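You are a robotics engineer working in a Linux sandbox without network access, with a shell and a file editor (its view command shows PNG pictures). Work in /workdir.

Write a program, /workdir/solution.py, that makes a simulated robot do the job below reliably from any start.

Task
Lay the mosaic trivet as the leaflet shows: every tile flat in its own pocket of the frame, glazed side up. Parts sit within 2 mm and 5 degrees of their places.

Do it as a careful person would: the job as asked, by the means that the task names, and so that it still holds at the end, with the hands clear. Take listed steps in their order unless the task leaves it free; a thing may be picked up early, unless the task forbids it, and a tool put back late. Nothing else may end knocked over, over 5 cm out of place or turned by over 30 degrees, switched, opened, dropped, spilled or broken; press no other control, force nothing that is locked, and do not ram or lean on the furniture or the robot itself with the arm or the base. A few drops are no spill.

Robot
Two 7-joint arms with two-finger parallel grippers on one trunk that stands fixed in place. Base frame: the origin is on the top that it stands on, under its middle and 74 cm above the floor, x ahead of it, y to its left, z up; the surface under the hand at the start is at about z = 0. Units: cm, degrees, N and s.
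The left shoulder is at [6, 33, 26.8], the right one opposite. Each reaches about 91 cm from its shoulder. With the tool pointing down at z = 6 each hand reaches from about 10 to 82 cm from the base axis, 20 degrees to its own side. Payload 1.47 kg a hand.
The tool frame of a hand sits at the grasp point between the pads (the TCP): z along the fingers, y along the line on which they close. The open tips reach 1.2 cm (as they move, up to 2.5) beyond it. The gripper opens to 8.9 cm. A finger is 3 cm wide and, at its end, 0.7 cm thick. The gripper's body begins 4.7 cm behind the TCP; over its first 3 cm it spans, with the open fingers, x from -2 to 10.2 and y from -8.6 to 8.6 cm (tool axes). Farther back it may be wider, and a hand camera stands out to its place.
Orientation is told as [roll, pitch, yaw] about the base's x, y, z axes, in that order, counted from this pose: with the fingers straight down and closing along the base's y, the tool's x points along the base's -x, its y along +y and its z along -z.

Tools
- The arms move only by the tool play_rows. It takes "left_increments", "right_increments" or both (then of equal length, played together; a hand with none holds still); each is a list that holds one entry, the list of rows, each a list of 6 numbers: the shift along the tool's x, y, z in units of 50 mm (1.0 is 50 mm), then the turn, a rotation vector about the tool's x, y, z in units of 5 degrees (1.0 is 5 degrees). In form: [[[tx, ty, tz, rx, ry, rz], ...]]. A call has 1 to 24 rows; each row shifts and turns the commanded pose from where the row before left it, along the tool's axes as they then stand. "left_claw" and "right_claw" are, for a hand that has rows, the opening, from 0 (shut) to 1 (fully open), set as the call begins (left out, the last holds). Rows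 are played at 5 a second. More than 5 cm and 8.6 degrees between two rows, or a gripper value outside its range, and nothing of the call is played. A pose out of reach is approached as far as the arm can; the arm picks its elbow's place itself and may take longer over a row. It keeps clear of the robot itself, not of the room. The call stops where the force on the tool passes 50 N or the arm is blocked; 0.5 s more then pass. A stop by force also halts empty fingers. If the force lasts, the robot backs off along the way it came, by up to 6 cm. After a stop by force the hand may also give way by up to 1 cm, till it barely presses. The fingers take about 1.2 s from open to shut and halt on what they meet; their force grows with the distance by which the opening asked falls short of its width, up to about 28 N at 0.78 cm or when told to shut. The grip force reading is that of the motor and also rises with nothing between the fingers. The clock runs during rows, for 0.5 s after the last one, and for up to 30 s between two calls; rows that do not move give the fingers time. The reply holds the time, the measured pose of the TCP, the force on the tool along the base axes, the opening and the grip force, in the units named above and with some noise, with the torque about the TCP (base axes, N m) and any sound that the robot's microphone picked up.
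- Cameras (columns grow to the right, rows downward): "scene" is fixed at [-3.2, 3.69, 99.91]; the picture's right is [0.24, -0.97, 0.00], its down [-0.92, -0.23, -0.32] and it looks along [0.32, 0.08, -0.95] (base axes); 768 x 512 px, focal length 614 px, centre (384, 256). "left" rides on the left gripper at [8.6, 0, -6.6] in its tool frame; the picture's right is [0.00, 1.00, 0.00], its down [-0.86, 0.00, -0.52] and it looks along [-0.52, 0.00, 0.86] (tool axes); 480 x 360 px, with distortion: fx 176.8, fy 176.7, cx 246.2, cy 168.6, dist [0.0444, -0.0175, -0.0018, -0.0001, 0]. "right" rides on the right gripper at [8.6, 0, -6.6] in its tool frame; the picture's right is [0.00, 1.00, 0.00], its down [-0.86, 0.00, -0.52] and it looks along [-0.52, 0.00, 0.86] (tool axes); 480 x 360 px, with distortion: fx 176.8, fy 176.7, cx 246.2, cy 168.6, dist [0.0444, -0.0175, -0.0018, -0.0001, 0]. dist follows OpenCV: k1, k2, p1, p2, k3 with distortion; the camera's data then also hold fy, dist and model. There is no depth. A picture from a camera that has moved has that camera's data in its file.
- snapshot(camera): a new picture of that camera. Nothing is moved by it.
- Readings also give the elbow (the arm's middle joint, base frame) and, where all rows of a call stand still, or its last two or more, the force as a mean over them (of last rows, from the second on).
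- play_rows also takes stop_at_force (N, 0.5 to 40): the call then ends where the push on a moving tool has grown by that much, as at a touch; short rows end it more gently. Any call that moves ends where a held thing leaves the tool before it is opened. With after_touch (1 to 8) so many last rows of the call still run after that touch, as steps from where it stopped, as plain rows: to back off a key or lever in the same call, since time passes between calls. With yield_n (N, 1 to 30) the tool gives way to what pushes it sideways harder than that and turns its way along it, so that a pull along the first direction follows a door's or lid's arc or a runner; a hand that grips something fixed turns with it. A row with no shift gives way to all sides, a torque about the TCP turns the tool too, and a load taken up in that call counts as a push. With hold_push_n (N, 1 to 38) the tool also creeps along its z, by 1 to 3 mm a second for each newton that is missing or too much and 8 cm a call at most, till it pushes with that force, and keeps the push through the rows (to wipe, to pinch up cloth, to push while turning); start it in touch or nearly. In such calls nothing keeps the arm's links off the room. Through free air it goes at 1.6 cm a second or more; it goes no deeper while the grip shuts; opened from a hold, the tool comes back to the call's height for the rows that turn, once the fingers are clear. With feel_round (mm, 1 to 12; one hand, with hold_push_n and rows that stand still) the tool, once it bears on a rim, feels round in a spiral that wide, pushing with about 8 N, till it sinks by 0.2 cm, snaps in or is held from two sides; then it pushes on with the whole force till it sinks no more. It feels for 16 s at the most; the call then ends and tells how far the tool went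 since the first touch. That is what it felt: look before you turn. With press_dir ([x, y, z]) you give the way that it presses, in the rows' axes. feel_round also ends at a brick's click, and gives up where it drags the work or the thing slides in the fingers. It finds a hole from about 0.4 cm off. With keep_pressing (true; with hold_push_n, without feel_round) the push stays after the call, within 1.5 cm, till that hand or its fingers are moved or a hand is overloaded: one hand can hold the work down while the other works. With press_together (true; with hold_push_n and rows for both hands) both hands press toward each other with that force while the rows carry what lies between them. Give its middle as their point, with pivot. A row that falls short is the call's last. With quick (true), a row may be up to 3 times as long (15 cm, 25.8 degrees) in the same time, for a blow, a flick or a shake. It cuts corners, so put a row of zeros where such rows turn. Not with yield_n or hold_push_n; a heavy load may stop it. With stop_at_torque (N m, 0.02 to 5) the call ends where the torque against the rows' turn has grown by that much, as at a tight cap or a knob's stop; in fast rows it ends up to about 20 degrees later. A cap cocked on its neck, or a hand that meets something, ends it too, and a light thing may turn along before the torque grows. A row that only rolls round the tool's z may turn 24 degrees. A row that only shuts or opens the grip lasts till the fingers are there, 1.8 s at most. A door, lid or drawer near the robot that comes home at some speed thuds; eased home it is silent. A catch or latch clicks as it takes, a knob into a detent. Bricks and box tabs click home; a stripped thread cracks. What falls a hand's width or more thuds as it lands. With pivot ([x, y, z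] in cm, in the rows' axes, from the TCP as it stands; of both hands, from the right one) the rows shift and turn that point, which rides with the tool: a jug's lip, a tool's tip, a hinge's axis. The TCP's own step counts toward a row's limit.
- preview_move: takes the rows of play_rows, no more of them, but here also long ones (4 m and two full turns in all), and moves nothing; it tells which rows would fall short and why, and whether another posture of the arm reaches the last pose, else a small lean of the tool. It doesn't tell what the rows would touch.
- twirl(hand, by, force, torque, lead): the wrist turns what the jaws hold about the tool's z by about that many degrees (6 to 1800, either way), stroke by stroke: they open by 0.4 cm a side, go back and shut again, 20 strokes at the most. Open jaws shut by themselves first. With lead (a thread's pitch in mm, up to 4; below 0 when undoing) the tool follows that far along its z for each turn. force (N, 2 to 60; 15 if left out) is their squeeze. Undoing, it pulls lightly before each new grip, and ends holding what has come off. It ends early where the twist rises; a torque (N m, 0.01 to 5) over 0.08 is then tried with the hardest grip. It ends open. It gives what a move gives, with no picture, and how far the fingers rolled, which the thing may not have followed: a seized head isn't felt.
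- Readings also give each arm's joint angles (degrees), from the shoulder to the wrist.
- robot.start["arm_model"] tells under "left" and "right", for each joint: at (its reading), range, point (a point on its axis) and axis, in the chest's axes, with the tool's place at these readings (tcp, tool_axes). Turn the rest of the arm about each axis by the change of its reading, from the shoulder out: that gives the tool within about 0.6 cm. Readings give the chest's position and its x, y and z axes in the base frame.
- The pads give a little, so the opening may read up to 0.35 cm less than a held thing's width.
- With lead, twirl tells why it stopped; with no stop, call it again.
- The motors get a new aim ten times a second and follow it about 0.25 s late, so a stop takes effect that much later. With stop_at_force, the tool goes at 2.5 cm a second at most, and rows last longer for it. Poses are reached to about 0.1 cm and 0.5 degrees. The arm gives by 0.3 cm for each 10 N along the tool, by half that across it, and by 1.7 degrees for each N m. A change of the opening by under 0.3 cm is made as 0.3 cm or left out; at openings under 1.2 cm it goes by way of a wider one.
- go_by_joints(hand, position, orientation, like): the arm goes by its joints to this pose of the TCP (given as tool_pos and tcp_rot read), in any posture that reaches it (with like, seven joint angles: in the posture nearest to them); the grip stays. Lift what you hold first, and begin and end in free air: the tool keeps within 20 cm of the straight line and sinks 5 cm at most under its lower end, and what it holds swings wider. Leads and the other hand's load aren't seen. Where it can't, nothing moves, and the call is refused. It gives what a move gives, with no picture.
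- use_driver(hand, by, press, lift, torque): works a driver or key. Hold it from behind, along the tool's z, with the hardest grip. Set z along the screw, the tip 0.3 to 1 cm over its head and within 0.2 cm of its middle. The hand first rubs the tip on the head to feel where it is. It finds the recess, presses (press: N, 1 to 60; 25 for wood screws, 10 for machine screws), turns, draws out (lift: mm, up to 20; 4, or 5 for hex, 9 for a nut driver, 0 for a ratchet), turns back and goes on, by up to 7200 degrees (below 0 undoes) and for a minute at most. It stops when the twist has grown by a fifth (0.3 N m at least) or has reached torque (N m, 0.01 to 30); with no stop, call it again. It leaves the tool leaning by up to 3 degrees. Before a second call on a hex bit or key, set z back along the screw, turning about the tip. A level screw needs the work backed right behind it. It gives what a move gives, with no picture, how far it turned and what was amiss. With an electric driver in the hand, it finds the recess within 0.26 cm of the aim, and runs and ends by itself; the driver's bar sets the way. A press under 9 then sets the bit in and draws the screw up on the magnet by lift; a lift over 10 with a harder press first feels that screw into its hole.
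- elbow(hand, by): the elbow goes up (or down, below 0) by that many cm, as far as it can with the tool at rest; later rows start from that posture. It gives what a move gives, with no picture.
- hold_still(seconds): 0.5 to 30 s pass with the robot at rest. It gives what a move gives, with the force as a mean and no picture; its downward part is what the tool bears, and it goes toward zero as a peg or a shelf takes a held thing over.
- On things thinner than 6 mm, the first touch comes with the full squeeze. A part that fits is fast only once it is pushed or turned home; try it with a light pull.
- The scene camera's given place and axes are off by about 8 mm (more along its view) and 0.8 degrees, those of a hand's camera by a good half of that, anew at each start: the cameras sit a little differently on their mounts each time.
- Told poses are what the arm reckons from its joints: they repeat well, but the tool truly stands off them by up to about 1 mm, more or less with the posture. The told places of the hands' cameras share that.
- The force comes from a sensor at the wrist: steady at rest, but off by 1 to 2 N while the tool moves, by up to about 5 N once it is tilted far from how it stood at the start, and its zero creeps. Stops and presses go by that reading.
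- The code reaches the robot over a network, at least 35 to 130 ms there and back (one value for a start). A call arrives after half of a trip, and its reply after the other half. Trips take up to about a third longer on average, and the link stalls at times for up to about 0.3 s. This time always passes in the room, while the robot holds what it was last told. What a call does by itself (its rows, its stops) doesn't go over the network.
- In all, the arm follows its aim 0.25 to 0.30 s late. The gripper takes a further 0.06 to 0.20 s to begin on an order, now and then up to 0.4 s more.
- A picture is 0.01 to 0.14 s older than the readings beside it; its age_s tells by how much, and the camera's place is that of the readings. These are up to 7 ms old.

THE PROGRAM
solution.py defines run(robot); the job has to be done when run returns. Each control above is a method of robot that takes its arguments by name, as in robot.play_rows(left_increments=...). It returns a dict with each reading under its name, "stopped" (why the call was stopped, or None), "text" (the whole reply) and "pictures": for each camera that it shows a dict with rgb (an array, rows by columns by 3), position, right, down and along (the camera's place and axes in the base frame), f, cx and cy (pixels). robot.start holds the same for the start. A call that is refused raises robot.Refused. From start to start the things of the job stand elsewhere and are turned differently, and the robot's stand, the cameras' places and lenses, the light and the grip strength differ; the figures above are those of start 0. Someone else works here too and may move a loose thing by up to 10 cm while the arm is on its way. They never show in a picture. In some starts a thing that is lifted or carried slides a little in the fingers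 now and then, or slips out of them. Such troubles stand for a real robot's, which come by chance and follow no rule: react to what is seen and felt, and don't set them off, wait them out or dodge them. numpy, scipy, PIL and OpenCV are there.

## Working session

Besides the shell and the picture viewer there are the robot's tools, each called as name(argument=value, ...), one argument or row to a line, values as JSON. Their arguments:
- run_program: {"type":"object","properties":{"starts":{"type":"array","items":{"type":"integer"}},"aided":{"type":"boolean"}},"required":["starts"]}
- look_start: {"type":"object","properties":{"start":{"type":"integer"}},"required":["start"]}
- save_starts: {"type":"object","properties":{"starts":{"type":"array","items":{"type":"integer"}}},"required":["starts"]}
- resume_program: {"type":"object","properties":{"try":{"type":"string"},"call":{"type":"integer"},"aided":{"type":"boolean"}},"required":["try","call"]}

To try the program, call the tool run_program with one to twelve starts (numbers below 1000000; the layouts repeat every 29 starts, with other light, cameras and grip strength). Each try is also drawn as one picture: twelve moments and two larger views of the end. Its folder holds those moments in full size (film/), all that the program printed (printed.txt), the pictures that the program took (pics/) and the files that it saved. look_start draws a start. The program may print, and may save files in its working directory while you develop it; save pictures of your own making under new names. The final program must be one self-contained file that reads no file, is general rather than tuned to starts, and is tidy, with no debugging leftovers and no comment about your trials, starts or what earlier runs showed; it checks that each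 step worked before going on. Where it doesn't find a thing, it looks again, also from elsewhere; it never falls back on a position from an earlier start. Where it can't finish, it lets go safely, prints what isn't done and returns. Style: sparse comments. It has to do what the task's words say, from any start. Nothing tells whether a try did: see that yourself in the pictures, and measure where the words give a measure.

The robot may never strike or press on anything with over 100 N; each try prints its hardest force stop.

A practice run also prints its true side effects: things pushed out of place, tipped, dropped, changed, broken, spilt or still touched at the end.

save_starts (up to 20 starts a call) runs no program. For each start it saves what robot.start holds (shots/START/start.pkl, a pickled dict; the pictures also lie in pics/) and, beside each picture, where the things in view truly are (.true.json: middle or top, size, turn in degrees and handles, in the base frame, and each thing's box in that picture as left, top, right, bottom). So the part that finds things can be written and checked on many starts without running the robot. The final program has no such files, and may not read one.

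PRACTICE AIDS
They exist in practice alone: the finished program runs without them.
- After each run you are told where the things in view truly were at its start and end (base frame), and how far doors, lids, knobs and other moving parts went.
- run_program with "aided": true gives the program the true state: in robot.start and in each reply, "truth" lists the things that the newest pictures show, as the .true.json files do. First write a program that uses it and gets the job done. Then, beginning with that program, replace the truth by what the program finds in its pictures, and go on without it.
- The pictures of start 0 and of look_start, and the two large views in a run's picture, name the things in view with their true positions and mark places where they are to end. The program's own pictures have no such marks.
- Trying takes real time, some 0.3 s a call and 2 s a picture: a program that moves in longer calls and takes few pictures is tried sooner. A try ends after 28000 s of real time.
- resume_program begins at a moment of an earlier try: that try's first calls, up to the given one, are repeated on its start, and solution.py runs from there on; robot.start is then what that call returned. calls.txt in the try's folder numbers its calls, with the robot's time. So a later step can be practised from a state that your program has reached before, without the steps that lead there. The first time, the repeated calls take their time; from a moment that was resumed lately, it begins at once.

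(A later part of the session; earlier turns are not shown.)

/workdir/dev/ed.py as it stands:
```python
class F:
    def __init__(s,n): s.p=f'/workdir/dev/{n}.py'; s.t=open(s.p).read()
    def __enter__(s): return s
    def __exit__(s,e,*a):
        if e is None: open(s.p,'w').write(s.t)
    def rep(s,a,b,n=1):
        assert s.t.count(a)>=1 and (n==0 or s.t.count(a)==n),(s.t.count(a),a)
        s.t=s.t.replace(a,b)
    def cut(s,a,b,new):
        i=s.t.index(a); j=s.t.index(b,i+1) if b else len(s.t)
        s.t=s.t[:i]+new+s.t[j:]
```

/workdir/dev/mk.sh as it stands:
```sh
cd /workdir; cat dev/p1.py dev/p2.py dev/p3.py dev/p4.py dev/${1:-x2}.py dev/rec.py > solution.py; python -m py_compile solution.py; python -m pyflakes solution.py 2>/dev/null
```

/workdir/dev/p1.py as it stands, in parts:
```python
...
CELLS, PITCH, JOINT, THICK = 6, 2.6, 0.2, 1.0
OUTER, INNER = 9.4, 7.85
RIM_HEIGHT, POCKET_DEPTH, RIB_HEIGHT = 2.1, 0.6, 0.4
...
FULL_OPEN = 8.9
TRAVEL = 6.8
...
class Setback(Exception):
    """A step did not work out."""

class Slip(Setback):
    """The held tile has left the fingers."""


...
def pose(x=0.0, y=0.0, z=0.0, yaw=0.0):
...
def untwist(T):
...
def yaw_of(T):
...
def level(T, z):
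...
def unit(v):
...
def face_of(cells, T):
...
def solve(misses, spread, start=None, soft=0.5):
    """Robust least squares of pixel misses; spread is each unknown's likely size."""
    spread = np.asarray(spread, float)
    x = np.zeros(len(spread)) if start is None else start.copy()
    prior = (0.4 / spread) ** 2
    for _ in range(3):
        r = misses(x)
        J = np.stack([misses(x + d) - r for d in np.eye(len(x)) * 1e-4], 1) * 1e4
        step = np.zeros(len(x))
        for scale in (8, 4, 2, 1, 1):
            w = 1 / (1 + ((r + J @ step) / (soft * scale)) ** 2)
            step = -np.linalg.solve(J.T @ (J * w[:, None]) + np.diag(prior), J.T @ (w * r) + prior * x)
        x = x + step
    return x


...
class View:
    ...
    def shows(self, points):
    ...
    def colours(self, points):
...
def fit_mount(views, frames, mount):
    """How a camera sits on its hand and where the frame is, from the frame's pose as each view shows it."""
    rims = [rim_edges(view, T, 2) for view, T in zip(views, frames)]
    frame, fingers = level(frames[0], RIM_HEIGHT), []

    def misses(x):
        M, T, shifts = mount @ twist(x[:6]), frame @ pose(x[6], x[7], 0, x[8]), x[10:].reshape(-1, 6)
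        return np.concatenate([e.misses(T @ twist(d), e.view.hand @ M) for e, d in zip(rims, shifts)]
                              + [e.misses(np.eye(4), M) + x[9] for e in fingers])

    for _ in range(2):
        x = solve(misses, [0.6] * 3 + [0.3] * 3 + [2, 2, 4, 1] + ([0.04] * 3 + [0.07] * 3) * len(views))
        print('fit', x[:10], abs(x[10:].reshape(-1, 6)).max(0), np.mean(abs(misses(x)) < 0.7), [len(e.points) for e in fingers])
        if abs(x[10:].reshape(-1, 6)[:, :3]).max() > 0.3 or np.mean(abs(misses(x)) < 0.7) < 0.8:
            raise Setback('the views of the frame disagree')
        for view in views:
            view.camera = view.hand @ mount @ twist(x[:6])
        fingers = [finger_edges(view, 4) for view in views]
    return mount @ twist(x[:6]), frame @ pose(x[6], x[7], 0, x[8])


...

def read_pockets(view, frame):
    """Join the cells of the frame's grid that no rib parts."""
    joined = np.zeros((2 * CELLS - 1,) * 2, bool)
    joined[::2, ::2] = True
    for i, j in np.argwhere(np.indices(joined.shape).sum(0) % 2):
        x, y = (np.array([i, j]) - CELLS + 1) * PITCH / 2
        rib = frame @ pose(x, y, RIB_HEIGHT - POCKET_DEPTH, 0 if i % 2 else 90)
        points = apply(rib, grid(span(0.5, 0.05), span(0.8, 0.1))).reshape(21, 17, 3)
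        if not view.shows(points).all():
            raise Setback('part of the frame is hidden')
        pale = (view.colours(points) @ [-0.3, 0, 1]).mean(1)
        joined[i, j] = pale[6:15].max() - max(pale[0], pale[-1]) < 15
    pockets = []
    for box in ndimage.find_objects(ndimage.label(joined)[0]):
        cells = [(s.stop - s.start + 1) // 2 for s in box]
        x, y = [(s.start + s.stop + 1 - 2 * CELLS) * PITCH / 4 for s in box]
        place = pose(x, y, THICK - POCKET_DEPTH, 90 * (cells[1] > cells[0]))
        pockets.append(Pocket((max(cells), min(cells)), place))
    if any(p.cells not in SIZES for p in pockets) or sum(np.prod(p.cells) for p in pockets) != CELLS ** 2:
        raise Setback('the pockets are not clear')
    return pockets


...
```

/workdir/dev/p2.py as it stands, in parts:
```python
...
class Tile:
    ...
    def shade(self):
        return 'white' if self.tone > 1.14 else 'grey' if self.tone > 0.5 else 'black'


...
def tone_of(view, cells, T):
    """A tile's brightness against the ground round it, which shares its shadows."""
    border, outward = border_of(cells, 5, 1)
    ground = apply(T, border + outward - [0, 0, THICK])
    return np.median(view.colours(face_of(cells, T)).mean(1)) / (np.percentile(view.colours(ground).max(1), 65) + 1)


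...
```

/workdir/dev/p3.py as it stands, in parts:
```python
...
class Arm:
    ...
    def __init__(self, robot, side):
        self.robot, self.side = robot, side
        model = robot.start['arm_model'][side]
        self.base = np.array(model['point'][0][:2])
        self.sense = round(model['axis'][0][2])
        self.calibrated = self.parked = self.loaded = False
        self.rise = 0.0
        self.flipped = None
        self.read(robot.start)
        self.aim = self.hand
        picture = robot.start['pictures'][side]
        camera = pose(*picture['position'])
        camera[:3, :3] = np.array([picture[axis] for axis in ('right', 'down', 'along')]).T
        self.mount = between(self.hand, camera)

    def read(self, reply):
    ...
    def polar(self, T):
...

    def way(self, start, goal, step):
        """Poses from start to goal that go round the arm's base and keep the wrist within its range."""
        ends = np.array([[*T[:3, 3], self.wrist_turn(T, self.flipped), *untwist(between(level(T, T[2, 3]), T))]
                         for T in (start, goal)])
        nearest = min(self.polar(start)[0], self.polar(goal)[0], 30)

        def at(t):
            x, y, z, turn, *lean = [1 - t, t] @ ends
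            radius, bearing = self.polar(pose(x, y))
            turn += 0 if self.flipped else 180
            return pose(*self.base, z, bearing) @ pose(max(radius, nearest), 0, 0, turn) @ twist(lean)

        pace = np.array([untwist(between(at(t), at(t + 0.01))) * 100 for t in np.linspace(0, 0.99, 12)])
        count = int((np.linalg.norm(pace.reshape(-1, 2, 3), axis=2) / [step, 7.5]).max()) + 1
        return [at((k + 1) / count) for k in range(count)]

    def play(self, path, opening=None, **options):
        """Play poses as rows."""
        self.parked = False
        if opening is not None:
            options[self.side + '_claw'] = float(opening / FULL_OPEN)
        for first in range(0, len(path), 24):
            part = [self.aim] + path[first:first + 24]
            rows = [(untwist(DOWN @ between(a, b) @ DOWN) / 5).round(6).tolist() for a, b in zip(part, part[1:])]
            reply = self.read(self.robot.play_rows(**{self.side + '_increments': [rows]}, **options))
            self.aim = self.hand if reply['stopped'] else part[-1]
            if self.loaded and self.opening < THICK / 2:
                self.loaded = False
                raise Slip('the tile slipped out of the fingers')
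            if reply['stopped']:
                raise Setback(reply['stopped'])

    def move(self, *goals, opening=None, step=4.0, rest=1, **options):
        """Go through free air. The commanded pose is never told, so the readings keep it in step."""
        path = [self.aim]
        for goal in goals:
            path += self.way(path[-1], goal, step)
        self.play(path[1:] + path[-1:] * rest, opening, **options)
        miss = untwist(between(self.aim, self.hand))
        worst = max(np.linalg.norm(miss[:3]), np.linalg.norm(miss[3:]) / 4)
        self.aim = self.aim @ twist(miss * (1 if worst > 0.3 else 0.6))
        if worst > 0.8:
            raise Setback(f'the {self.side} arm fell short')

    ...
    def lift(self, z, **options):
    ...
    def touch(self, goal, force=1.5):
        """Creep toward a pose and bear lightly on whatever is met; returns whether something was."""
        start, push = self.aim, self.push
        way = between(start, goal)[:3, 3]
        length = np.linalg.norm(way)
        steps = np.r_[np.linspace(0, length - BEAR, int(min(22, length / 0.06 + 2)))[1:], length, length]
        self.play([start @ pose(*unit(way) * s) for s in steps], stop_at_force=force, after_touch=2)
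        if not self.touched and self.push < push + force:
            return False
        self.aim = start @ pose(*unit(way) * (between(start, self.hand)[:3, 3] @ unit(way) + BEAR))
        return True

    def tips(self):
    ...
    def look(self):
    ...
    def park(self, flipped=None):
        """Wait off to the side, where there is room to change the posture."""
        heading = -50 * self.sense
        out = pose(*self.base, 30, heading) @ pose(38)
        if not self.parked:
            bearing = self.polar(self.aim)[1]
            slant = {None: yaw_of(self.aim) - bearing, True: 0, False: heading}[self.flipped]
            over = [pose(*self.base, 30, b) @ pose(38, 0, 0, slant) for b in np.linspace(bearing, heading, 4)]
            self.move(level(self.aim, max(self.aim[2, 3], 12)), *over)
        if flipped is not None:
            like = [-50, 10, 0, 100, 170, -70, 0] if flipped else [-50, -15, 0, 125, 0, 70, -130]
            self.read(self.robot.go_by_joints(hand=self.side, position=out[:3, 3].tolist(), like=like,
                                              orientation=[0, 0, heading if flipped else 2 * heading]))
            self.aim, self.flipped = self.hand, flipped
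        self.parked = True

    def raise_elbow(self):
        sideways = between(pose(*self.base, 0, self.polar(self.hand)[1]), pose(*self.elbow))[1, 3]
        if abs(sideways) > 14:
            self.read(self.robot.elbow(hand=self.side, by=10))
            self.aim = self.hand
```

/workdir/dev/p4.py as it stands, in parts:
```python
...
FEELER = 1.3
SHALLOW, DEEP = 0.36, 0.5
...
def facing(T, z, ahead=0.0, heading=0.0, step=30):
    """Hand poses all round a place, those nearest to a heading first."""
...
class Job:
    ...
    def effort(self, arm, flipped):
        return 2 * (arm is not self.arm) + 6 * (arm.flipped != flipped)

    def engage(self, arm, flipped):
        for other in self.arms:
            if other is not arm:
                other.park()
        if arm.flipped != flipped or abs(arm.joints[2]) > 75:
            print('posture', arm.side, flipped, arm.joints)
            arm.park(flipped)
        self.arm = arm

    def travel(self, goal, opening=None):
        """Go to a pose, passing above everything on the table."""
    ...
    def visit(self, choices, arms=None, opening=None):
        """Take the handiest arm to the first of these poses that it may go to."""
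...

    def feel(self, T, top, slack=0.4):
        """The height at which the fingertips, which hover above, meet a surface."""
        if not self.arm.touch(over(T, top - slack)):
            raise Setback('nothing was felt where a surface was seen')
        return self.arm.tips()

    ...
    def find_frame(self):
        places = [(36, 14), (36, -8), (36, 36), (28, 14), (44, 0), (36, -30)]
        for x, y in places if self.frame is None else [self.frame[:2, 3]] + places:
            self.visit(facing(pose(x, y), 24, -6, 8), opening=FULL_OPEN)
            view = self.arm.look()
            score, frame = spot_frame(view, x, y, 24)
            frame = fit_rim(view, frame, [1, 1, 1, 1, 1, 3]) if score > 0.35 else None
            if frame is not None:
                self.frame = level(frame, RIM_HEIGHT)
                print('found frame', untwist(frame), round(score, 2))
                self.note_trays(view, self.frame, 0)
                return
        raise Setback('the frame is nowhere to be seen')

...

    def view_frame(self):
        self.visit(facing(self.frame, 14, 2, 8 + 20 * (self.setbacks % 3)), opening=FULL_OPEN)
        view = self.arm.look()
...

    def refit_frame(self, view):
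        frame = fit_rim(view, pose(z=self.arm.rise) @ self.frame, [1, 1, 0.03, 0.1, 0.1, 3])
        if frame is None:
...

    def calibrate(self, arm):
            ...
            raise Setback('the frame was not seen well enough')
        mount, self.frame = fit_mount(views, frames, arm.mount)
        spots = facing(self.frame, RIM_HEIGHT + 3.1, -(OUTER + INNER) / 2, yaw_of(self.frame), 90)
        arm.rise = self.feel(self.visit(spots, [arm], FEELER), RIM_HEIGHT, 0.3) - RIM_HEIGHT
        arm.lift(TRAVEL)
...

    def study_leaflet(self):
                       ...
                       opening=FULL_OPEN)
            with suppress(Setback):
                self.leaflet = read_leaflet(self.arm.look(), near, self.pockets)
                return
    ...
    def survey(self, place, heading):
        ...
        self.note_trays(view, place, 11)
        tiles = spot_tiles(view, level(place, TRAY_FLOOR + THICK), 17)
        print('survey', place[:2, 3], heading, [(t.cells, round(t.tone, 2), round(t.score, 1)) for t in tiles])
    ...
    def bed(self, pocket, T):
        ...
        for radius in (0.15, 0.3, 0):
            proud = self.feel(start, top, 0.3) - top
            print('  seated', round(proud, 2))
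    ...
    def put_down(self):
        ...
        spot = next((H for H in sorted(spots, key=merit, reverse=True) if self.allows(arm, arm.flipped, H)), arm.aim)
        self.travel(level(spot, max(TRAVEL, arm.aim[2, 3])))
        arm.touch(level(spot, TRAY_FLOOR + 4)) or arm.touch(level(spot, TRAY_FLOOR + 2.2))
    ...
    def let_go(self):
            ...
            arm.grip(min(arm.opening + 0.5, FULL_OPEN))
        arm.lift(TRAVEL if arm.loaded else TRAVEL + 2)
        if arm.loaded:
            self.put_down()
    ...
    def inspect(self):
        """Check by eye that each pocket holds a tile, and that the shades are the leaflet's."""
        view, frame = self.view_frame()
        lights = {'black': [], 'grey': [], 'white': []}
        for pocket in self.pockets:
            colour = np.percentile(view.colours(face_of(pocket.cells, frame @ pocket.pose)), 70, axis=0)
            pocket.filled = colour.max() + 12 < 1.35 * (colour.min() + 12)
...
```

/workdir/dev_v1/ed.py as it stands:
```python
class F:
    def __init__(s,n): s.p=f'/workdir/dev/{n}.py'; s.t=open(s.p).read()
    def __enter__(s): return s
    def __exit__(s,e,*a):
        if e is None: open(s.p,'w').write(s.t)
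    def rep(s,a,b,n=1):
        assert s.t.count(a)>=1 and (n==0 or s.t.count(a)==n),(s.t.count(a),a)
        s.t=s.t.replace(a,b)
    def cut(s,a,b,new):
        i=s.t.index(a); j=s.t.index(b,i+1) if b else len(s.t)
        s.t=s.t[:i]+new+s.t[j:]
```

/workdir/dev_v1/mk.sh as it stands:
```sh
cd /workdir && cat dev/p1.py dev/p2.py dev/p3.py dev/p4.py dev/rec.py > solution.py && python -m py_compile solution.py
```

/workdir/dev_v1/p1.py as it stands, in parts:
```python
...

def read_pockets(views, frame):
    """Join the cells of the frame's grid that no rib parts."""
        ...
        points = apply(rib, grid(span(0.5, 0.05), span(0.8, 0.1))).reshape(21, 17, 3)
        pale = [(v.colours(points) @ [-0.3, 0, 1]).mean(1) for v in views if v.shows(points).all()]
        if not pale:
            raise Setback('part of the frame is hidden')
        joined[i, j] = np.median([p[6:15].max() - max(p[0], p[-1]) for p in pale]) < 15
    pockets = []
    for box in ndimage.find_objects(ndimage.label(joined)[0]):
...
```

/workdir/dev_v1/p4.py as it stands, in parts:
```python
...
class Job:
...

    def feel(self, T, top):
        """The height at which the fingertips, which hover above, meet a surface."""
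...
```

View /workdir/v/a.png

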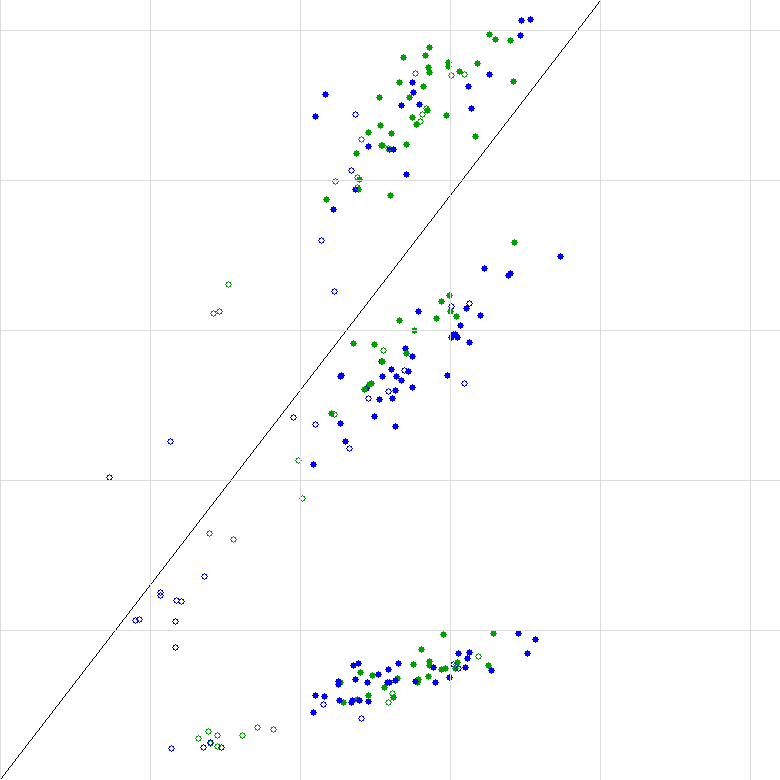

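```bash
cd /workdir && cat > /tmp/e.py <<'E'
import sys; sys.path.insert(0,'/workdir/dev')
from ed import F
with F('p1') as f:
    f.rep("def read_pockets(view, frame):", "def read_pockets(views, frame):")
    f.cut("        if not view.shows(points).all():\n            raise Setback('part", "    pockets = []\n", '''        pale = [(v.colours(points) @ [-0.3, 0, 1]).mean(1) for v in views if v.shows(points).all()]
        if not pale:
            raise Setback('part of the frame is hidden')
        joined[i, j] = np.median([p[6:15].max() - max(p[0], p[-1]) for p in pale]) < 6
''')
    f.rep('''class Slip(Setback):''', '''class Stopped(Setback):
    """The robot ended a move early."""


class FellShort(Setback):
    """An arm did not get where it was sent."""


class Slip(Setback):''')
with F('p2') as f:
    f.rep("self.tone > 1.14 else 'grey' if self.tone > 0.5", "self.tone > 1.1 else 'grey' if self.tone > 0.42")
    f.rep("65) + 1)", "65) + 25)")
with F('p3') as f:
    f.rep("self.parked = self.loaded = False", "self.parked = self.loaded = self.stuck = False")
    f.rep("raise Setback(reply['stopped'])", "raise Stopped(reply['stopped'])")
    f.rep("            raise Setback(f'the {self.side} arm fell short')", "            self.stuck = True\n            raise FellShort(f'the {self.side} arm fell short')")
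    f.cut("        self.play([start @ pose(*unit(way) * s)", "        self.aim = start @", '''        with suppress(Stopped):
            self.play([start @ pose(*unit(way) * s) for s in steps], stop_at_force=force, after_touch=2)
            if not self.touched and self.push < push + force:
                return False
''')
    f.rep('''    def way(self''', '''    def cramped(self):
        """Whether the posture has drifted so far that a joint may soon be at its end."""
        low, high = (-30, 135) if self.flipped else (-105, 105)
        return self.stuck or not low < self.joints[2] < high

    def way(self''')
    f.cut("        out = pose(*self.base, 30, heading)", "    def raise_elbow", '''        out = pose(*self.base, 30, heading) @ pose(42)
        if not self.parked:
            bearing = self.polar(self.aim)[1]
            slant = {None: yaw_of(self.aim) - bearing, True: 0, False: heading}[self.flipped]
            arc = [pose(*self.base, 30, b) @ pose(42, 0, 0, slant) for b in np.linspace(bearing, heading, 4)]
            with suppress(FellShort):
                self.move(level(self.aim, max(self.aim[2, 3], 12)), *arc)
        if flipped is not None:
            like = [-50, 10, 0, 100, 170, -70, 0] if flipped else [-50, -15, 0, 125, 0, 70, -130]
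            self.read(self.robot.go_by_joints(hand=self.side, position=out[:3, 3].tolist(), like=like,
                                              orientation=[0, 0, heading if flipped else 2 * heading]))
            self.aim, self.flipped, self.stuck = self.hand, flipped, False
        self.parked = True

''')
with F('p4') as f:
    f.rep("or abs(arm.joints[2]) > 75:", "or arm.cramped():")
    f.rep("        return 2 * (arm is not self.arm) + 6 * (arm.flipped != flipped)",
          "        near = arm.polar(pose(33, 14) if self.frame is None else self.frame)[0] < 42\n        return 2 * (arm is not self.arm) + 4 * (flipped != arm.flipped) + 2 * (flipped != near)")
    f.rep("def feel(self, T, top, slack=0.4):", "def feel(self, T, top):")
    f.rep("top - slack", "top - 0.45")
    f.rep("RIM_HEIGHT, 0.3)", "RIM_HEIGHT)")
    f.rep("top, 0.3)", "top)")
    f.cut("    def view_frame(", "    def refit_frame", '''    def view_frame(self, arms=None):
        self.visit(facing(self.frame, 14, 2, 8 + 25 * (self.setbacks % 3)), arms, FULL_OPEN)
        view = self.arm.look()
        self.refit_frame(view)
        return view

''')
    f.rep("        self.frame = level(frame, RIM_HEIGHT)\n        return frame\n", "        self.frame = level(frame, RIM_HEIGHT)\n")
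    f.cut("        mount, self.frame = fit_mount", "            with suppress(Setback):\n                self.leaflet", '''        mount, frame = fit_mount(views, frames, arm.mount)
        spots = facing(frame, RIM_HEIGHT + 3.1, -(OUTER + INNER) / 2, yaw_of(frame), 90)
        arm.rise = self.feel(self.visit(spots, [arm], FEELER), RIM_HEIGHT) - RIM_HEIGHT
        arm.lift(TRAVEL)
        arm.mount, self.frame = pose(z=arm.rise) @ mount, frame
        views.append(self.view_frame([arm]))
        self.pockets = self.pockets or read_pockets(views, frame)
        arm.calibrated = True
        print('mount', untwist(arm.mount), untwist(frame), 'rise', arm.rise)
        LOG.append(('mount', arm.side, (arm.mount, self.frame)))

    def study_leaflet(self):
        middle = np.median([T[:2, 3] for T in [self.frame] + [tray for tray, _ in self.trays]], 0)
        near = pose(middle[0] + 17, self.frame[1, 3])
        for x, y, z in ((-4, -12, 17), (-4, -3, 17), (-4, -21, 17), (-12, -12, 14), (-6, 8, 17), (3, -12, 29)):
            with suppress(Setback):
                self.visit(facing(near @ pose(x, y), z)[:3], opening=FULL_OPEN)
''')
    f.rep("opening=FULL_OPEN)\n            with suppress(Setback):\n                self.leaflet", "opening=FULL_OPEN)\n                self.leaflet")
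    f.rep("TRAY_FLOOR + THICK), 17)", "TRAY_FLOOR + THICK), 20)")
    f.rep("        arm.lift(TRAVEL if arm.loaded else TRAVEL + 2)\n", "        with suppress(FellShort):\n            arm.lift(TRAVEL if arm.loaded else TRAVEL + 2)\n")
    f.rep("        self.travel(level(spot, max(TRAVEL, arm.aim[2, 3])))", "        height = min(arm.aim[2, 3], TRAVEL + 1)\n        if arm.stuck:\n            arm.park(arm.flipped)\n        self.travel(level(spot, height))")
    f.rep("        view, frame = self.view_frame()\n", "        view = self.view_frame()\n")
    f.rep("face_of(pocket.cells, frame @ pocket.pose)", "face_of(pocket.cells, self.frame @ pocket.pose)")
    f.rep("        for _ in range(3):\n            if top - arm.tips() < SHALLOW - 0.04:", "        for _ in range(4):\n            if top - arm.tips() < SHALLOW - 0.03:")
with F('rec') as f:
    f.rep("[:200])", "[:110])")
E
python /tmp/e.py && bash dev/mk.sh
```

```text
(no output)
```

run_program(
  starts=[2,3,4,12,14,18,21,28],
  aided=true,
)

```text
start 2: the program ran to its end; ended at 1393 s after 587 calls; force stops 0; side effects: none; picture: runs/018_start2/film.png
truly, at the start (base frame, cm): trivet frame middle [31.0, 20.0, 1.1], turned -90.0 degrees; large black tile middle [39.8, 55.8, 0.9], turned -93.0 degrees; large white tile middle [38.0, 2.4, 0.9], turned -83.0 degrees; large grey tile middle [22.3, 38.3, 0.9], turned -88.0 degrees; large black tile middle [23.4, -13.8, 0.9], turned 10.0 degrees; oblong white tile middle [37.7, 38.3, 0.9], turned -84.0 degrees; oblong black tile middle [38.8, -11.4, 0.9], turned 19.0 degrees; oblong white tile middle [28.8, 44.5, 0.9], turned -124.0 degrees; oblong black tile middle [28.3, -3.2, 0.9], turned 2.0 degrees; oblong white tile middle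 [22.3, 53.7, 0.9], turned -94.0 degrees; oblong grey tile middle [22.7, 1.6, 0.9], turned -4.0 degrees; small grey tile middle [35.0, 48.7, 0.9], turned 152.0 degrees; small grey tile middle [35.8, -16.3, 0.9], turned 59.0 degrees; small white tile middle [32.6, 56.5, 0.9], turned 94.0 degrees; small grey tile middle [30.3, 2.0, 0.9], turned -94.0 degrees; small black tile middle [30.0, 38.3, 0.9], turned -86.0 degrees
truly, at the end (base frame, cm): trivet frame middle [31.0, 20.0, 1.1], turned -90.0 degrees; large black tile middle [34.7, 25.2, 2.0], turned -90.0 degrees; large white tile middle [32.1, 14.8, 2.0], turned -90.0 degrees; large grey tile middle [26.9, 22.6, 2.0], turned 0.0 degrees; large black tile middle [24.3, 14.8, 2.0], turned 90.0 degrees; oblong white tile middle [29.5, 26.5, 2.0], turned -180.0 degrees; oblong black tile middle [30.8, 20.0, 2.0], turned 90.0 degrees; oblong white tile middle [24.3, 18.8, 2.0], turned 180.0 degrees; oblong black tile middle [36.0, 17.4, 2.0], turned -90.0 degrees; oblong white tile middle [34.7, 21.3, 2.0], turned -180.0 degrees; oblong grey tile middle [23.0, 25.2, 2.0], turned -90.0 degrees; small grey tile middle [36.0, 13.5, 2.0], turned -180.0 degrees; small grey tile middle [28.2, 18.7, 2.0], turned 90.0 degrees; small white tile middle [23.0, 21.3, 2.0], turned 180.0 degrees; small grey tile middle [28.2, 13.5, 2.0], turned -90.0 degrees; small black tile middle [25.6, 26.5, 2.0], turned -90.0 degrees
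[87] Setback: the tile slipped out of the fingers
[102] STRAY (1, 1) 3 [28.195 13.56   2.685] 14 0.57 0.87
[108] RUB 0.15 0.39
[111] RUB 0.3 0.38
[114] Setback: the tile does not lie flat in its pocket
[126] STRAY (1, 1) 3 [28.143 13.694  2.782] 10 0.57 0.83
[137] Setback: the left arm fell short
[337] Setback: the tile slipped out of the fingers
[351] STRAY (2, 1) 3 [33.762 28.899  3.177] 0 0.75 0.85
[536] Setback: a tile had to be brought within reach
[547] STRAY (2, 2) 3 [26.635  1.863  1.397] 1 0.66 0.67
[548] Setback: the left arm fell short
[585] INSPECT {'black': [31, 40, 37, 39, 42, 40], 'grey': [133, 142, 139, 141, 143, 136], 'white': [204, 203, 214, 2
[587] The mosaic is laid.

start 3: the program ran to its end; ended at 1218 s after 511 calls; force stops 1, the hardest at 50 N; side effects: none; picture: runs/018_start3/film.png
truly, at the start (base frame, cm): trivet frame middle [36.0, 20.0, 1.1], turned -90.0 degrees; large black tile middle [42.7, 53.7, 0.9], turned -4.0 degrees; large white tile middle [43.1, 0.6, 0.9], turned -92.0 degrees; large grey tile middle [27.3, 38.3, 0.9], turned -88.0 degrees; large black tile middle [28.5, -10.8, 0.9], turned -11.0 degrees; oblong white tile middle [42.7, 38.3, 0.9], turned -84.0 degrees; oblong black tile middle [44.5, -15.4, 0.9], turned 94.0 degrees; oblong white tile middle [32.4, 45.8, 0.9], turned 110.0 degrees; oblong black tile middle [40.4, -5.9, 0.9], turned -10.0 degrees; oblong white tile middle [27.3, 53.7, 0.9], turned -94.0 degrees; oblong grey tile middle [27.8, 2.4, 0.9], turned -13.0 degrees; small grey tile middle [40.5, 46.4, 0.9], turned -170.0 degrees; small grey tile middle [36.4, -12.1, 0.9], turned 9.0 degrees; small white tile middle [33.6, 56.6, 0.9], turned 98.0 degrees; small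 grey tile middle [35.5, 1.5, 0.9], turned -103.0 degrees; small black tile middle [35.0, 38.3, 0.9], turned -86.0 degrees
truly, at the end (base frame, cm): trivet frame middle [36.0, 20.0, 1.1], turned -90.0 degrees; large black tile middle [42.7, 53.7, 0.9], turned -4.0 degrees; large white tile middle [43.2, 0.9, 0.9], turned -92.0 degrees; large grey tile middle [27.3, 38.3, 0.9], turned -88.0 degrees; large black tile middle [28.6, -10.5, 0.9], turned -11.0 degrees; oblong white tile middle [42.7, 38.3, 0.9], turned -84.0 degrees; oblong white tile middle [32.4, 45.8, 0.9], turned 110.0 degrees; oblong black tile middle [40.5, -5.7, 0.9], turned -10.0 degrees; oblong white tile middle [27.3, 53.7, 0.9], turned -94.0 degrees; oblong grey tile middle [27.9, 2.6, 0.9], turned -13.0 degrees; small grey tile middle [38.4, 18.7, 2.0], turned 180.0 degrees; small grey tile middle [35.9, 9.0, 0.5], turned 65.0 degrees; small white tile middle [28.0, 21.3, 2.0], turned -180.0 degrees; small grey tile middle [41.0, 13.6, 2.0], turned -90.0 degrees; small black tile middle [30.6, 26.5, 2.0], turned -90.0 degrees; small grey tile middle [33.2, 13.5, 2.0], turned 0.0 degrees
[154] Setback: the tile slipped out of the fingers
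[165] STRAY (1, 1) 3 [35.898  8.917  0.997] 3 0.63 0.74
[176] Setback: the tile does not lie flat
[189] STRAY (1, 1) 3 [35.916  8.969  0.973] 1 0.62 0.58
[197] Setback: the tile does not lie flat
[212] STRAY (1, 1) 4 [35.891  8.963  0.967] 2 0.56 0.61
[233] Setback: the tile slipped out of the fingers
[244] STRAY (1, 1) 3 [33.398  8.     2.151] 5 0.79 0.85
[307] Setback: the tile does not lie flat
[319] STRAY (1, 1) 3 [35.936  9.047  0.952] 3 0.54 0.5
[328] Setback: the tile does not lie flat
[341] STRAY (1, 1) 3 [35.949  9.059  0.987] 0 0.5 0.92
[349] Setback: the tile does not lie flat
[362] STRAY (1, 1) 3 [35.945  9.041  0.964] 1 0.58 0.54
[370] Setback: the tile does not lie flat
[385] STRAY (1, 1) 4 [35.925  9.053  0.977] 2 0.59 0.5
[394] Setback: the tile does not lie flat
[406] STRAY (1, 1) 3 [35.929  9.053  1.001] 2 0.54 0.92
[419] Setback: the tile does not lie flat
[434] STRAY (1, 1) 4 [35.935  9.056  0.927] 1 0.51 0.5
[443] Setback: the tile does not lie flat
[455] STRAY (1, 1) 3 [35.924  9.051  1.038] 4 0.55 0.81
[463] Setback: the tile does not lie flat
[475] STRAY (1, 1) 3 [35.922  9.054  0.975] 1 0.52 0.5
[488] Setback: the tile does not lie flat
[500] STRAY (1, 1) 3 [35.923  9.026  0.998] 2 0.54 0.82
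[507] Setback: stopped in row 6 (left hand): the force on the tool passed its limit at 50 N (the readings are from a
[511] Not done; tiles still to lay: large black, oblong white, oblong grey, large grey, small grey, oblong white, la

start 4: the program ran to its end; ended at 1421 s after 610 calls; force stops 0; side effects: none; picture: runs/018_start4/film.png
truly, at the start (base frame, cm): trivet frame middle [31.0, 20.0, 1.1], turned -90.0 degrees; large black tile middle [38.5, 55.1, 0.9], turned 121.0 degrees; large white tile middle [37.8, 0.0, 0.9], turned -85.0 degrees; large grey tile middle [22.3, 38.3, 0.9], turned -88.0 degrees; large black tile middle [22.5, -15.4, 0.9], turned 7.0 degrees; oblong white tile middle [37.7, 38.3, 0.9], turned -84.0 degrees; oblong black tile middle [39.6, -16.9, 0.9], turned 80.0 degrees; oblong white tile middle [30.0, 46.0, 0.9], turned -3.0 degrees; oblong black tile middle [27.8, -12.1, 0.9], turned -86.0 degrees; oblong white tile middle [24.8, 51.3, 0.9], turned -159.0 degrees; oblong grey tile middle [22.4, 0.0, 0.9], turned -7.0 degrees; small grey tile middle [35.9, 47.2, 0.9], turned 109.0 degrees; small grey tile middle [40.7, -7.7, 0.9], turned -123.0 degrees; small white tile middle [24.8, 57.4, 0.9], turned 146.0 degrees; small grey tile middle [30.1, 0.0, 0.9], turned -96.0 degrees; small black tile middle [30.0, 38.3, 0.9], turned -86.0 degrees
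truly, at the end (base frame, cm): trivet frame middle [31.0, 20.0, 1.1], turned -90.0 degrees; large black tile middle [34.7, 25.2, 2.0], turned -180.0 degrees; large white tile middle [32.1, 14.8, 2.0], turned -90.0 degrees; large grey tile middle [26.9, 22.6, 2.0], turned 0.0 degrees; large black tile middle [24.3, 14.8, 2.0], turned 90.0 degrees; oblong white tile middle [29.5, 26.5, 2.0], turned 0.0 degrees; oblong black tile middle [30.8, 20.1, 2.0], turned -90.0 degrees; oblong white tile middle [24.3, 18.8, 2.0], turned 0.0 degrees; oblong black tile middle [36.0, 17.4, 2.0], turned -90.0 degrees; oblong white tile middle [34.7, 21.3, 2.0], turned -180.0 degrees; oblong grey tile middle [23.0, 25.2, 2.0], turned -90.0 degrees; small grey tile middle [33.4, 18.8, 2.0], turned 90.0 degrees; small grey tile middle [28.2, 18.7, 2.0], turned -90.0 degrees; small white tile middle [23.0, 21.3, 2.0], turned -180.0 degrees; small grey tile middle [28.2, 13.5, 2.0], turned -90.0 degrees; small black tile middle [28.2, 16.1, 2.0], turned -90.0 degrees
[251] Setback: the tile slipped out of the fingers
[264] STRAY (2, 1) 3 [24.822 51.082  1.381] 0 0.79 0.67
[391] Setback: stopped in row 4 (right hand): the held thing left the tool; the commanded pose is now the measured o
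[392] Setback: the tile slipped out of the fingers
[403] STRAY (2, 2) 3 [37.792 -0.031  1.422] 1 0.75 0.75
[448] Setback: stopped in row 5 (right hand): the held thing left the tool; the commanded pose is now the measured o
[449] Setback: the tile slipped out of the fingers
[464] STRAY (2, 2) 4 [ 23.903 -12.715   1.399] 1 0.52 0.74
[505] Setback: stopped in row 4 (left hand): the held thing left the tool; the commanded pose is now the measured on
[506] Setback: the tile slipped out of the fingers
[519] STRAY (2, 2) 3 [38.709 54.615  1.328] 2 0.59 0.75
[554] Setback: a tile had to be brought within reach
[565] STRAY (2, 2) 3 [24.739  0.107  1.385] 2 0.71 0.75
[566] Setback: the left arm fell short
[608] INSPECT {'black': [33, 40, 38, 40, 42, 41], 'grey': [135, 146, 147, 146, 149, 143], 'white': [217, 218, 231, 2
[610] The mosaic is laid.

start 12: the program ran to its end; ended at 1608 s after 678 calls; force stops 0; side effects: none; picture: runs/018_start12/film.png
truly, at the start (base frame, cm): trivet frame middle [36.0, 5.0, 1.1], turned -90.0 degrees; large black tile middle [41.7, 37.2, 0.9], turned 50.0 degrees; large white tile middle [42.7, -13.3, 0.9], turned -86.0 degrees; large grey tile middle [27.3, 23.3, 0.9], turned -88.0 degrees; large black tile middle [27.3, -28.7, 0.9], turned 7.0 degrees; oblong white tile middle [42.7, 23.3, 0.9], turned -84.0 degrees; oblong black tile middle [44.3, -27.8, 0.9], turned 50.0 degrees; oblong white tile middle [35.0, 31.0, 0.9], turned -3.0 degrees; oblong black tile middle [37.6, -28.6, 0.9], turned -175.0 degrees; oblong white tile middle [29.7, 40.2, 0.9], turned -59.0 degrees; oblong grey tile middle [27.3, -13.3, 0.9], turned -7.0 degrees; small grey tile middle [42.7, 31.0, 0.9], turned -83.0 degrees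; small grey tile middle [43.3, -19.8, 0.9], turned 102.0 degrees; small white tile middle [35.0, 38.7, 0.9], turned -5.0 degrees; small grey tile middle [35.0, -13.3, 0.9], turned -97.0 degrees; small black tile middle [35.0, 23.3, 0.9], turned -86.0 degrees
truly, at the end (base frame, cm): trivet frame middle [36.0, 5.0, 1.1], turned -90.0 degrees; large black tile middle [29.3, -0.2, 2.0], turned -90.0 degrees; large white tile middle [37.1, -0.2, 2.0], turned 0.0 degrees; large grey tile middle [31.9, 7.7, 2.0], turned 0.0 degrees; large black tile middle [39.7, 10.2, 2.0], turned 0.0 degrees; oblong white tile middle [29.3, 3.7, 2.0], turned 0.0 degrees; oblong black tile middle [41.0, 2.4, 2.0], turned 90.0 degrees; oblong white tile middle [39.7, 6.3, 2.0], turned 0.0 degrees; oblong black tile middle [35.8, 5.0, 2.0], turned -90.0 degrees; oblong white tile middle [34.5, 11.5, 2.0], turned 0.0 degrees; oblong grey tile middle [28.0, 10.2, 2.0], turned -90.0 degrees; small grey tile middle [38.4, 3.8, 2.0], turned 0.0 degrees; small grey tile middle [33.2, -1.5, 2.0], turned 180.0 degrees; small white tile middle [35.8, 9.0, 2.0], turned -90.0 degrees; small grey tile middle [33.2, 3.7, 2.0], turned -180.0 degrees; small black tile middle [30.6, 11.5, 2.0], turned -90.0 degrees
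[327] Setback: the tile slipped out of the fingers
[338] STRAY (2, 1) 3 [35.382 16.922  1.926] 22 0.6 1.05
[351] Setback: the right arm fell short
[403] Setback: the fingers did not close on the tile
[404] Setback: stopped in row 3 (left hand): the held thing left the tool; the commanded pose is now the measured on
[421] STRAY (2, 1) 4 [35.694 23.086  1.483] 2 0.43 0.62
[440] Setback: the fingers did not close on the tile
[441] Setback: stopped in row 3 (left hand): the held thing left the tool; the commanded pose is now the measured on
[453] STRAY (2, 1) 3 [36.554 23.082  1.451] 2 0.71 0.5
[472] Setback: the fingers did not close on the tile
[473] Setback: stopped in row 3 (left hand): the held thing left the tool; the commanded pose is now the measured on
[487] STRAY (2, 1) 4 [36.713 22.024  1.512] 1 0.7 0.75
[534] Setback: stopped in row 11 (left hand): the held thing left the tool; the commanded pose is now the measured o
[535] Setback: the tile slipped out of the fingers
[548] STRAY (2, 2) 3 [39.813 30.433  1.318] 3 0.57 0.75
[607] Setback: the tile is not clear to see
[613] Setback: the right arm fell short
[676] INSPECT {'black': [25, 34, 34, 37, 38, 37], 'grey': [119, 133, 129, 133, 137, 130], 'white': [194, 194, 212, 2
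[678] The mosaic is laid.

start 14: the program ran to its end; ended at 1498 s after 622 calls; force stops 0; side effects: none; picture: runs/018_start14/film.png
truly, at the start (base frame, cm): trivet frame middle [31.0, 5.0, 1.1], turned -90.0 degrees; large black tile middle [37.7, 38.7, 0.9], turned -4.0 degrees; large white tile middle [38.6, -13.2, 0.9], turned -87.0 degrees; large grey tile middle [22.3, 23.3, 0.9], turned -88.0 degrees; large black tile middle [22.8, -28.1, 0.9], turned 5.0 degrees; oblong white tile middle [37.7, 23.3, 0.9], turned -84.0 degrees; oblong black tile middle [38.1, -28.6, 0.9], turned -98.0 degrees; oblong white tile middle [31.4, 28.3, 0.9], turned -169.0 degrees; oblong black tile middle [33.5, -22.3, 0.9], turned 19.0 degrees; oblong white tile middle [22.1, 40.8, 0.9], turned 62.0 degrees; oblong grey tile middle [23.2, -12.7, 0.9], turned -9.0 degrees; small grey tile middle [37.7, 31.0, 0.9], turned -83.0 degrees; small grey tile middle [40.3, -19.0, 0.9], turned 106.0 degrees; small white tile middle [30.0, 38.7, 0.9], turned -5.0 degrees; small grey tile middle [30.9, -12.9, 0.9], turned -98.0 degrees; small black tile middle [30.0, 23.3, 0.9], turned -86.0 degrees
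truly, at the end (base frame, cm): trivet frame middle [31.0, 5.0, 1.1], turned -90.0 degrees; large black tile middle [24.3, -0.2, 2.0], turned 0.0 degrees; large white tile middle [32.1, -0.2, 2.0], turned 0.0 degrees; large grey tile middle [26.9, 7.6, 2.0], turned -180.0 degrees; large black tile middle [34.7, 10.2, 2.0], turned -180.0 degrees; oblong white tile middle [24.3, 3.7, 2.0], turned 0.0 degrees; oblong black tile middle [30.8, 5.0, 2.0], turned 90.0 degrees; oblong white tile middle [29.5, 11.5, 2.0], turned 180.0 degrees; oblong black tile middle [36.0, 2.4, 2.0], turned -90.0 degrees; oblong white tile middle [34.7, 6.3, 2.0], turned 0.0 degrees; oblong grey tile middle [23.0, 10.2, 2.0], turned -90.0 degrees; small grey tile middle [33.4, 3.7, 2.0], turned -1.0 degrees; small grey tile middle [36.0, -1.5, 2.0], turned 90.0 degrees; small white tile middle [30.8, 8.9, 2.0], turned -90.0 degrees; small grey tile middle [28.2, -1.5, 2.0], turned -90.0 degrees; small black tile middle [25.6, 11.5, 2.0], turned -90.0 degrees
[53] Setback: the right arm fell short
[67] Setback: the right arm fell short
[275] Setback: the tile does not go into its pocket
[293] STRAY (2, 1) 3 [ 30.38  -16.564   1.288] 2 0.55 0.54
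[428] Setback: the tile does not go into its pocket
[447] STRAY (2, 2) 4 [26.927 23.068  1.361] 1 0.71 0.75
[509] Setback: the tile does not go into its pocket
[526] STRAY (2, 2) 3 [26.969 22.607  1.383] 2 0.62 0.75
[619] INSPECT {'black': [31, 34, 36, 39, 42, 41], 'grey': [116, 134, 137, 135, 142, 141], 'white': [204, 195, 226, 2
[622] The mosaic is laid.

start 18: the program ran to its end; ended at 408 s after 162 calls; force stops 0; side effects: none; picture: runs/018_start18/film.png
truly, at the start (base frame, cm): trivet frame middle [31.0, 10.0, 1.1], turned -90.0 degrees; large black tile middle [37.7, 43.7, 0.9], turned -4.0 degrees; large white tile middle [37.7, -8.3, 0.9], turned -86.0 degrees; large grey tile middle [22.3, 28.3, 0.9], turned -88.0 degrees; large black tile middle [23.1, -25.3, 0.9], turned 5.0 degrees; oblong white tile middle [37.7, 28.3, 0.9], turned -84.0 degrees; oblong black tile middle [37.4, -26.9, 0.9], turned -10.0 degrees; oblong white tile middle [32.0, 35.0, 0.9], turned 25.0 degrees; oblong black tile middle [30.0, -16.0, 0.9], turned -96.0 degrees; oblong white tile middle [22.3, 43.7, 0.9], turned -94.0 degrees; oblong grey tile middle [22.3, -8.3, 0.9], turned -7.0 degrees; small grey tile middle [37.7, 36.0, 0.9], turned -83.0 degrees; small grey tile middle [40.6, -15.5, 0.9], turned 111.0 degrees; small white tile middle [29.7, 46.5, 0.9], turned -180.0 degrees; small grey tile middle [30.0, -8.3, 0.9], turned -97.0 degrees; small black tile middle [30.0, 28.3, 0.9], turned -86.0 degrees
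truly, at the end (base frame, cm): trivet frame middle [31.0, 10.0, 1.1], turned -90.0 degrees; large black tile middle [37.7, 43.7, 0.9], turned -4.0 degrees; large white tile middle [37.7, -8.3, 0.9], turned -86.0 degrees; large grey tile middle [22.3, 28.3, 0.9], turned -88.0 degrees; large black tile middle [23.1, -25.3, 0.9], turned 5.0 degrees; oblong white tile middle [37.7, 28.3, 0.9], turned -84.0 degrees; oblong black tile middle [37.4, -26.9, 0.9], turned -10.0 degrees; oblong white tile middle [32.0, 35.0, 0.9], turned 25.0 degrees; oblong black tile middle [30.0, -16.0, 0.9], turned -96.0 degrees; oblong grey tile middle [22.3, -8.3, 0.9], turned -7.0 degrees; small grey tile middle [37.7, 36.0, 0.9], turned -83.0 degrees; small grey tile middle [40.6, -15.5, 0.9], turned 111.0 degrees; small grey tile middle [30.0, -8.3, 0.9], turned -97.0 degrees; small black tile middle [30.0, 28.3, 0.9], turned -86.0 degrees; small grey tile middle [34.4, -18.7, 0.9], turned 64.0 degrees; small white tile middle [22.7, -19.7, 0.9], turned 40.0 degrees
[57] Setback: the right arm fell short
[71] Setback: the right arm fell short
[82] Setback: the right arm fell short
[92] Setback: the right arm fell short
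[103] Setback: the right arm fell short
[113] Setback: the right arm fell short
[127] Setback: the right arm fell short
[138] Setback: the right arm fell short
[148] Setback: the right arm fell short
[159] Setback: the right arm fell short
[162] Not done; tiles still to lay: large black, oblong white, small white, oblong grey, large grey, small black, sm

start 21: the program ran to its end; ended at 1279 s after 541 calls; force stops 0; side effects: none; picture: runs/018_start21/film.png
truly, at the start (base frame, cm): trivet frame middle [36.0, 10.0, 1.1], turned -90.0 degrees; large black tile middle [42.7, 36.6, 0.9], turned 38.0 degrees; large white tile middle [42.7, -8.3, 0.9], turned -86.0 degrees; large grey tile middle [27.3, 28.3, 0.9], turned -88.0 degrees; large black tile middle [26.4, -22.6, 0.9], turned 104.0 degrees; oblong white tile middle [42.7, 28.3, 0.9], turned -84.0 degrees; oblong black tile middle [40.2, -25.8, 0.9], turned -93.0 degrees; oblong white tile middle [33.1, 34.4, 0.9], turned 170.0 degrees; oblong black tile middle [36.6, -13.8, 0.9], turned 104.0 degrees; oblong white tile middle [27.3, 43.7, 0.9], turned -94.0 degrees; oblong grey tile middle [27.3, -8.3, 0.9], turned -7.0 degrees; small grey tile middle [36.2, 41.2, 0.9], turned 105.0 degrees; small grey tile middle [43.4, -14.7, 0.9], turned -171.0 degrees; small white tile middle [31.7, 43.6, 0.9], turned 138.0 degrees; small grey tile middle [35.0, -8.3, 0.9], turned -97.0 degrees; small black tile middle [35.0, 28.3, 0.9], turned -86.0 degrees
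truly, at the end (base frame, cm): trivet frame middle [36.0, 10.0, 1.1], turned -90.0 degrees; large black tile middle [29.3, 4.8, 2.0], turned 0.0 degrees; large white tile middle [37.1, 4.8, 2.0], turned 90.0 degrees; large grey tile middle [31.9, 12.6, 2.0], turned -90.0 degrees; large black tile middle [39.7, 15.2, 2.0], turned -180.0 degrees; oblong black tile middle [41.0, 7.4, 2.0], turned 89.0 degrees; oblong white tile middle [29.3, 8.8, 2.0], turned -180.0 degrees; oblong black tile middle [35.8, 10.1, 2.0], turned 90.0 degrees; oblong white tile middle [39.7, 11.3, 2.0], turned -180.0 degrees; small grey tile middle [41.0, 3.5, 2.0], turned 180.0 degrees; small grey tile middle [38.4, 8.7, 2.0], turned -90.0 degrees; small white tile middle [35.8, 13.9, 2.0], turned 0.0 degrees; small grey tile middle [33.2, 8.7, 2.0], turned -90.0 degrees; small grey tile middle [33.2, 3.6, 2.0], turned 90.0 degrees; small black tile middle [33.2, 6.1, 2.0], turned -90.0 degrees
[161] Setback: the tile slipped out of the fingers
[174] STRAY (1, 1) 4 [33.332 37.979  1.435] 2 0.77 0.79
[372] Setback: the tile does not lie flat
[384] STRAY (2, 2) 3 [42.541 -8.298  1.45 ] 0 0.5 0.75
[431] Setback: stopped in row 5 (left hand): the held thing left the tool; the commanded pose is now the measured on
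[432] Setback: the tile slipped out of the fingers
[446] STRAY (2, 2) 4 [30.514  4.831  3.144] 15 0.39 0.6
[538] INSPECT {'black': [36, 38, 43, 43, 45, 46], 'grey': [120, 142, 151, 147, 151, 151], 'white': [219, 216, 234, 2
[541] The mosaic is laid.

start 28: the program ran to its end; ended at 1918 s after 760 calls; force stops 0; side effects: none; picture: runs/018_start28/film.png
truly, at the start (base frame, cm): trivet frame middle [38.0, 9.8, 1.1], turned -95.0 degrees; large black tile middle [42.7, 43.7, 0.9], turned -4.0 degrees; large white tile middle [43.7, -10.9, 0.9], turned -92.0 degrees; large grey tile middle [27.3, 28.3, 0.9], turned -88.0 degrees; large black tile middle [26.6, -24.4, 0.9], turned 0.0 degrees; oblong white tile middle [42.7, 28.3, 0.9], turned -84.0 degrees; oblong black tile middle [41.2, -23.8, 0.9], turned -72.0 degrees; oblong white tile middle [33.7, 39.0, 0.9], turned -112.0 degrees; oblong black tile middle [44.5, -17.6, 0.9], turned -147.0 degrees; oblong white tile middle [27.3, 43.7, 0.9], turned -94.0 degrees; oblong grey tile middle [28.4, -9.1, 0.9], turned -13.0 degrees; small grey tile middle [44.9, 35.7, 0.9], turned 32.0 degrees; small grey tile middle [39.2, -18.0, 0.9], turned 91.0 degrees; small white tile middle [34.2, 45.6, 0.9], turned -125.0 degrees; small grey tile middle [36.0, -10.0, 0.9], turned -103.0 degrees; small black tile middle [35.0, 28.3, 0.9], turned -86.0 degrees
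truly, at the end (base frame, cm): trivet frame middle [38.0, 9.9, 1.1], turned -95.0 degrees; large black tile middle [30.9, 5.2, 2.0], turned -5.0 degrees; large white tile middle [38.7, 4.6, 2.0], turned 175.0 degrees; large grey tile middle [34.2, 12.8, 2.0], turned -5.0 degrees; large black tile middle [42.2, 14.7, 2.0], turned 85.0 degrees; oblong white tile middle [41.8, 10.8, 2.0], turned -5.0 degrees; oblong black tile middle [37.9, 9.9, 2.0], turned 84.0 degrees; oblong white tile middle [31.2, 9.1, 2.0], turned 175.0 degrees; oblong black tile middle [42.8, 6.8, 2.0], turned 85.0 degrees; oblong white tile middle [37.1, 16.5, 2.0], turned 175.0 degrees; oblong grey tile middle [30.6, 15.7, 2.0], turned -95.0 degrees; small grey tile middle [40.3, 8.3, 2.0], turned -95.0 degrees; small grey tile middle [42.5, 3.0, 2.0], turned 175.0 degrees; small white tile middle [38.1, 13.7, 2.0], turned -95.0 degrees; small grey tile middle [35.1, 8.8, 2.0], turned -95.0 degrees; small black tile middle [33.3, 16.8, 2.0], turned -95.0 degrees
[124] Setback: the tile slipped out of the fingers
[135] STRAY (1, 1) 3 [38.755 -8.497  1.544] 3 0.75 0.84
[234] Setback: the fingers did not close on the tile
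[246] STRAY (1, 1) 3 [38.99  -8.279  1.507] 2 0.78 0.79
[266] Setback: the fingers did not close on the tile
[278] STRAY (1, 1) 3 [38.959 -8.207  1.488] 2 0.73 0.67
[299] Setback: the fingers did not close on the tile
[300] Setback: stopped in row 4 (right hand): the held thing left the tool; the commanded pose is now the measured o
[312] STRAY (1, 1) 3 [39.317 -7.794  1.451] 6 0.72 0.75
[318] Setback: the fingers did not close on the tile
[329] STRAY (1, 1) 2 [39.198 -7.859  1.522] 2 0.71 0.86
[462] Setback: nothing was felt where a surface was seen
[473] STRAY (2, 1) 3 [44.226 32.994  1.545] 0 0.74 0.84
[525] Setback: the tile does not go into its pocket
[541] STRAY (2, 2) 3 [31.973 -9.417  1.522] 2 0.58 0.75
[561] Setback: stopped in row 10 (right hand): the held thing left the tool; the commanded pose is now the measured 
[562] Setback: the tile slipped out of the fingers
[574] STRAY (2, 2) 3 [42.057 -6.259  2.055] 10 0.77 1.06
[647] Setback: the tile does not go into its pocket
[668] STRAY (2, 2) 3 [32.071 -9.381  1.459] 1 0.68 0.74
[757] INSPECT {'black': [39, 46, 46, 49, 53, 49], 'grey': [164, 169, 166, 170, 170, 166], 'white': [228, 229, 241, 2
[760] The mosaic is laid.
```

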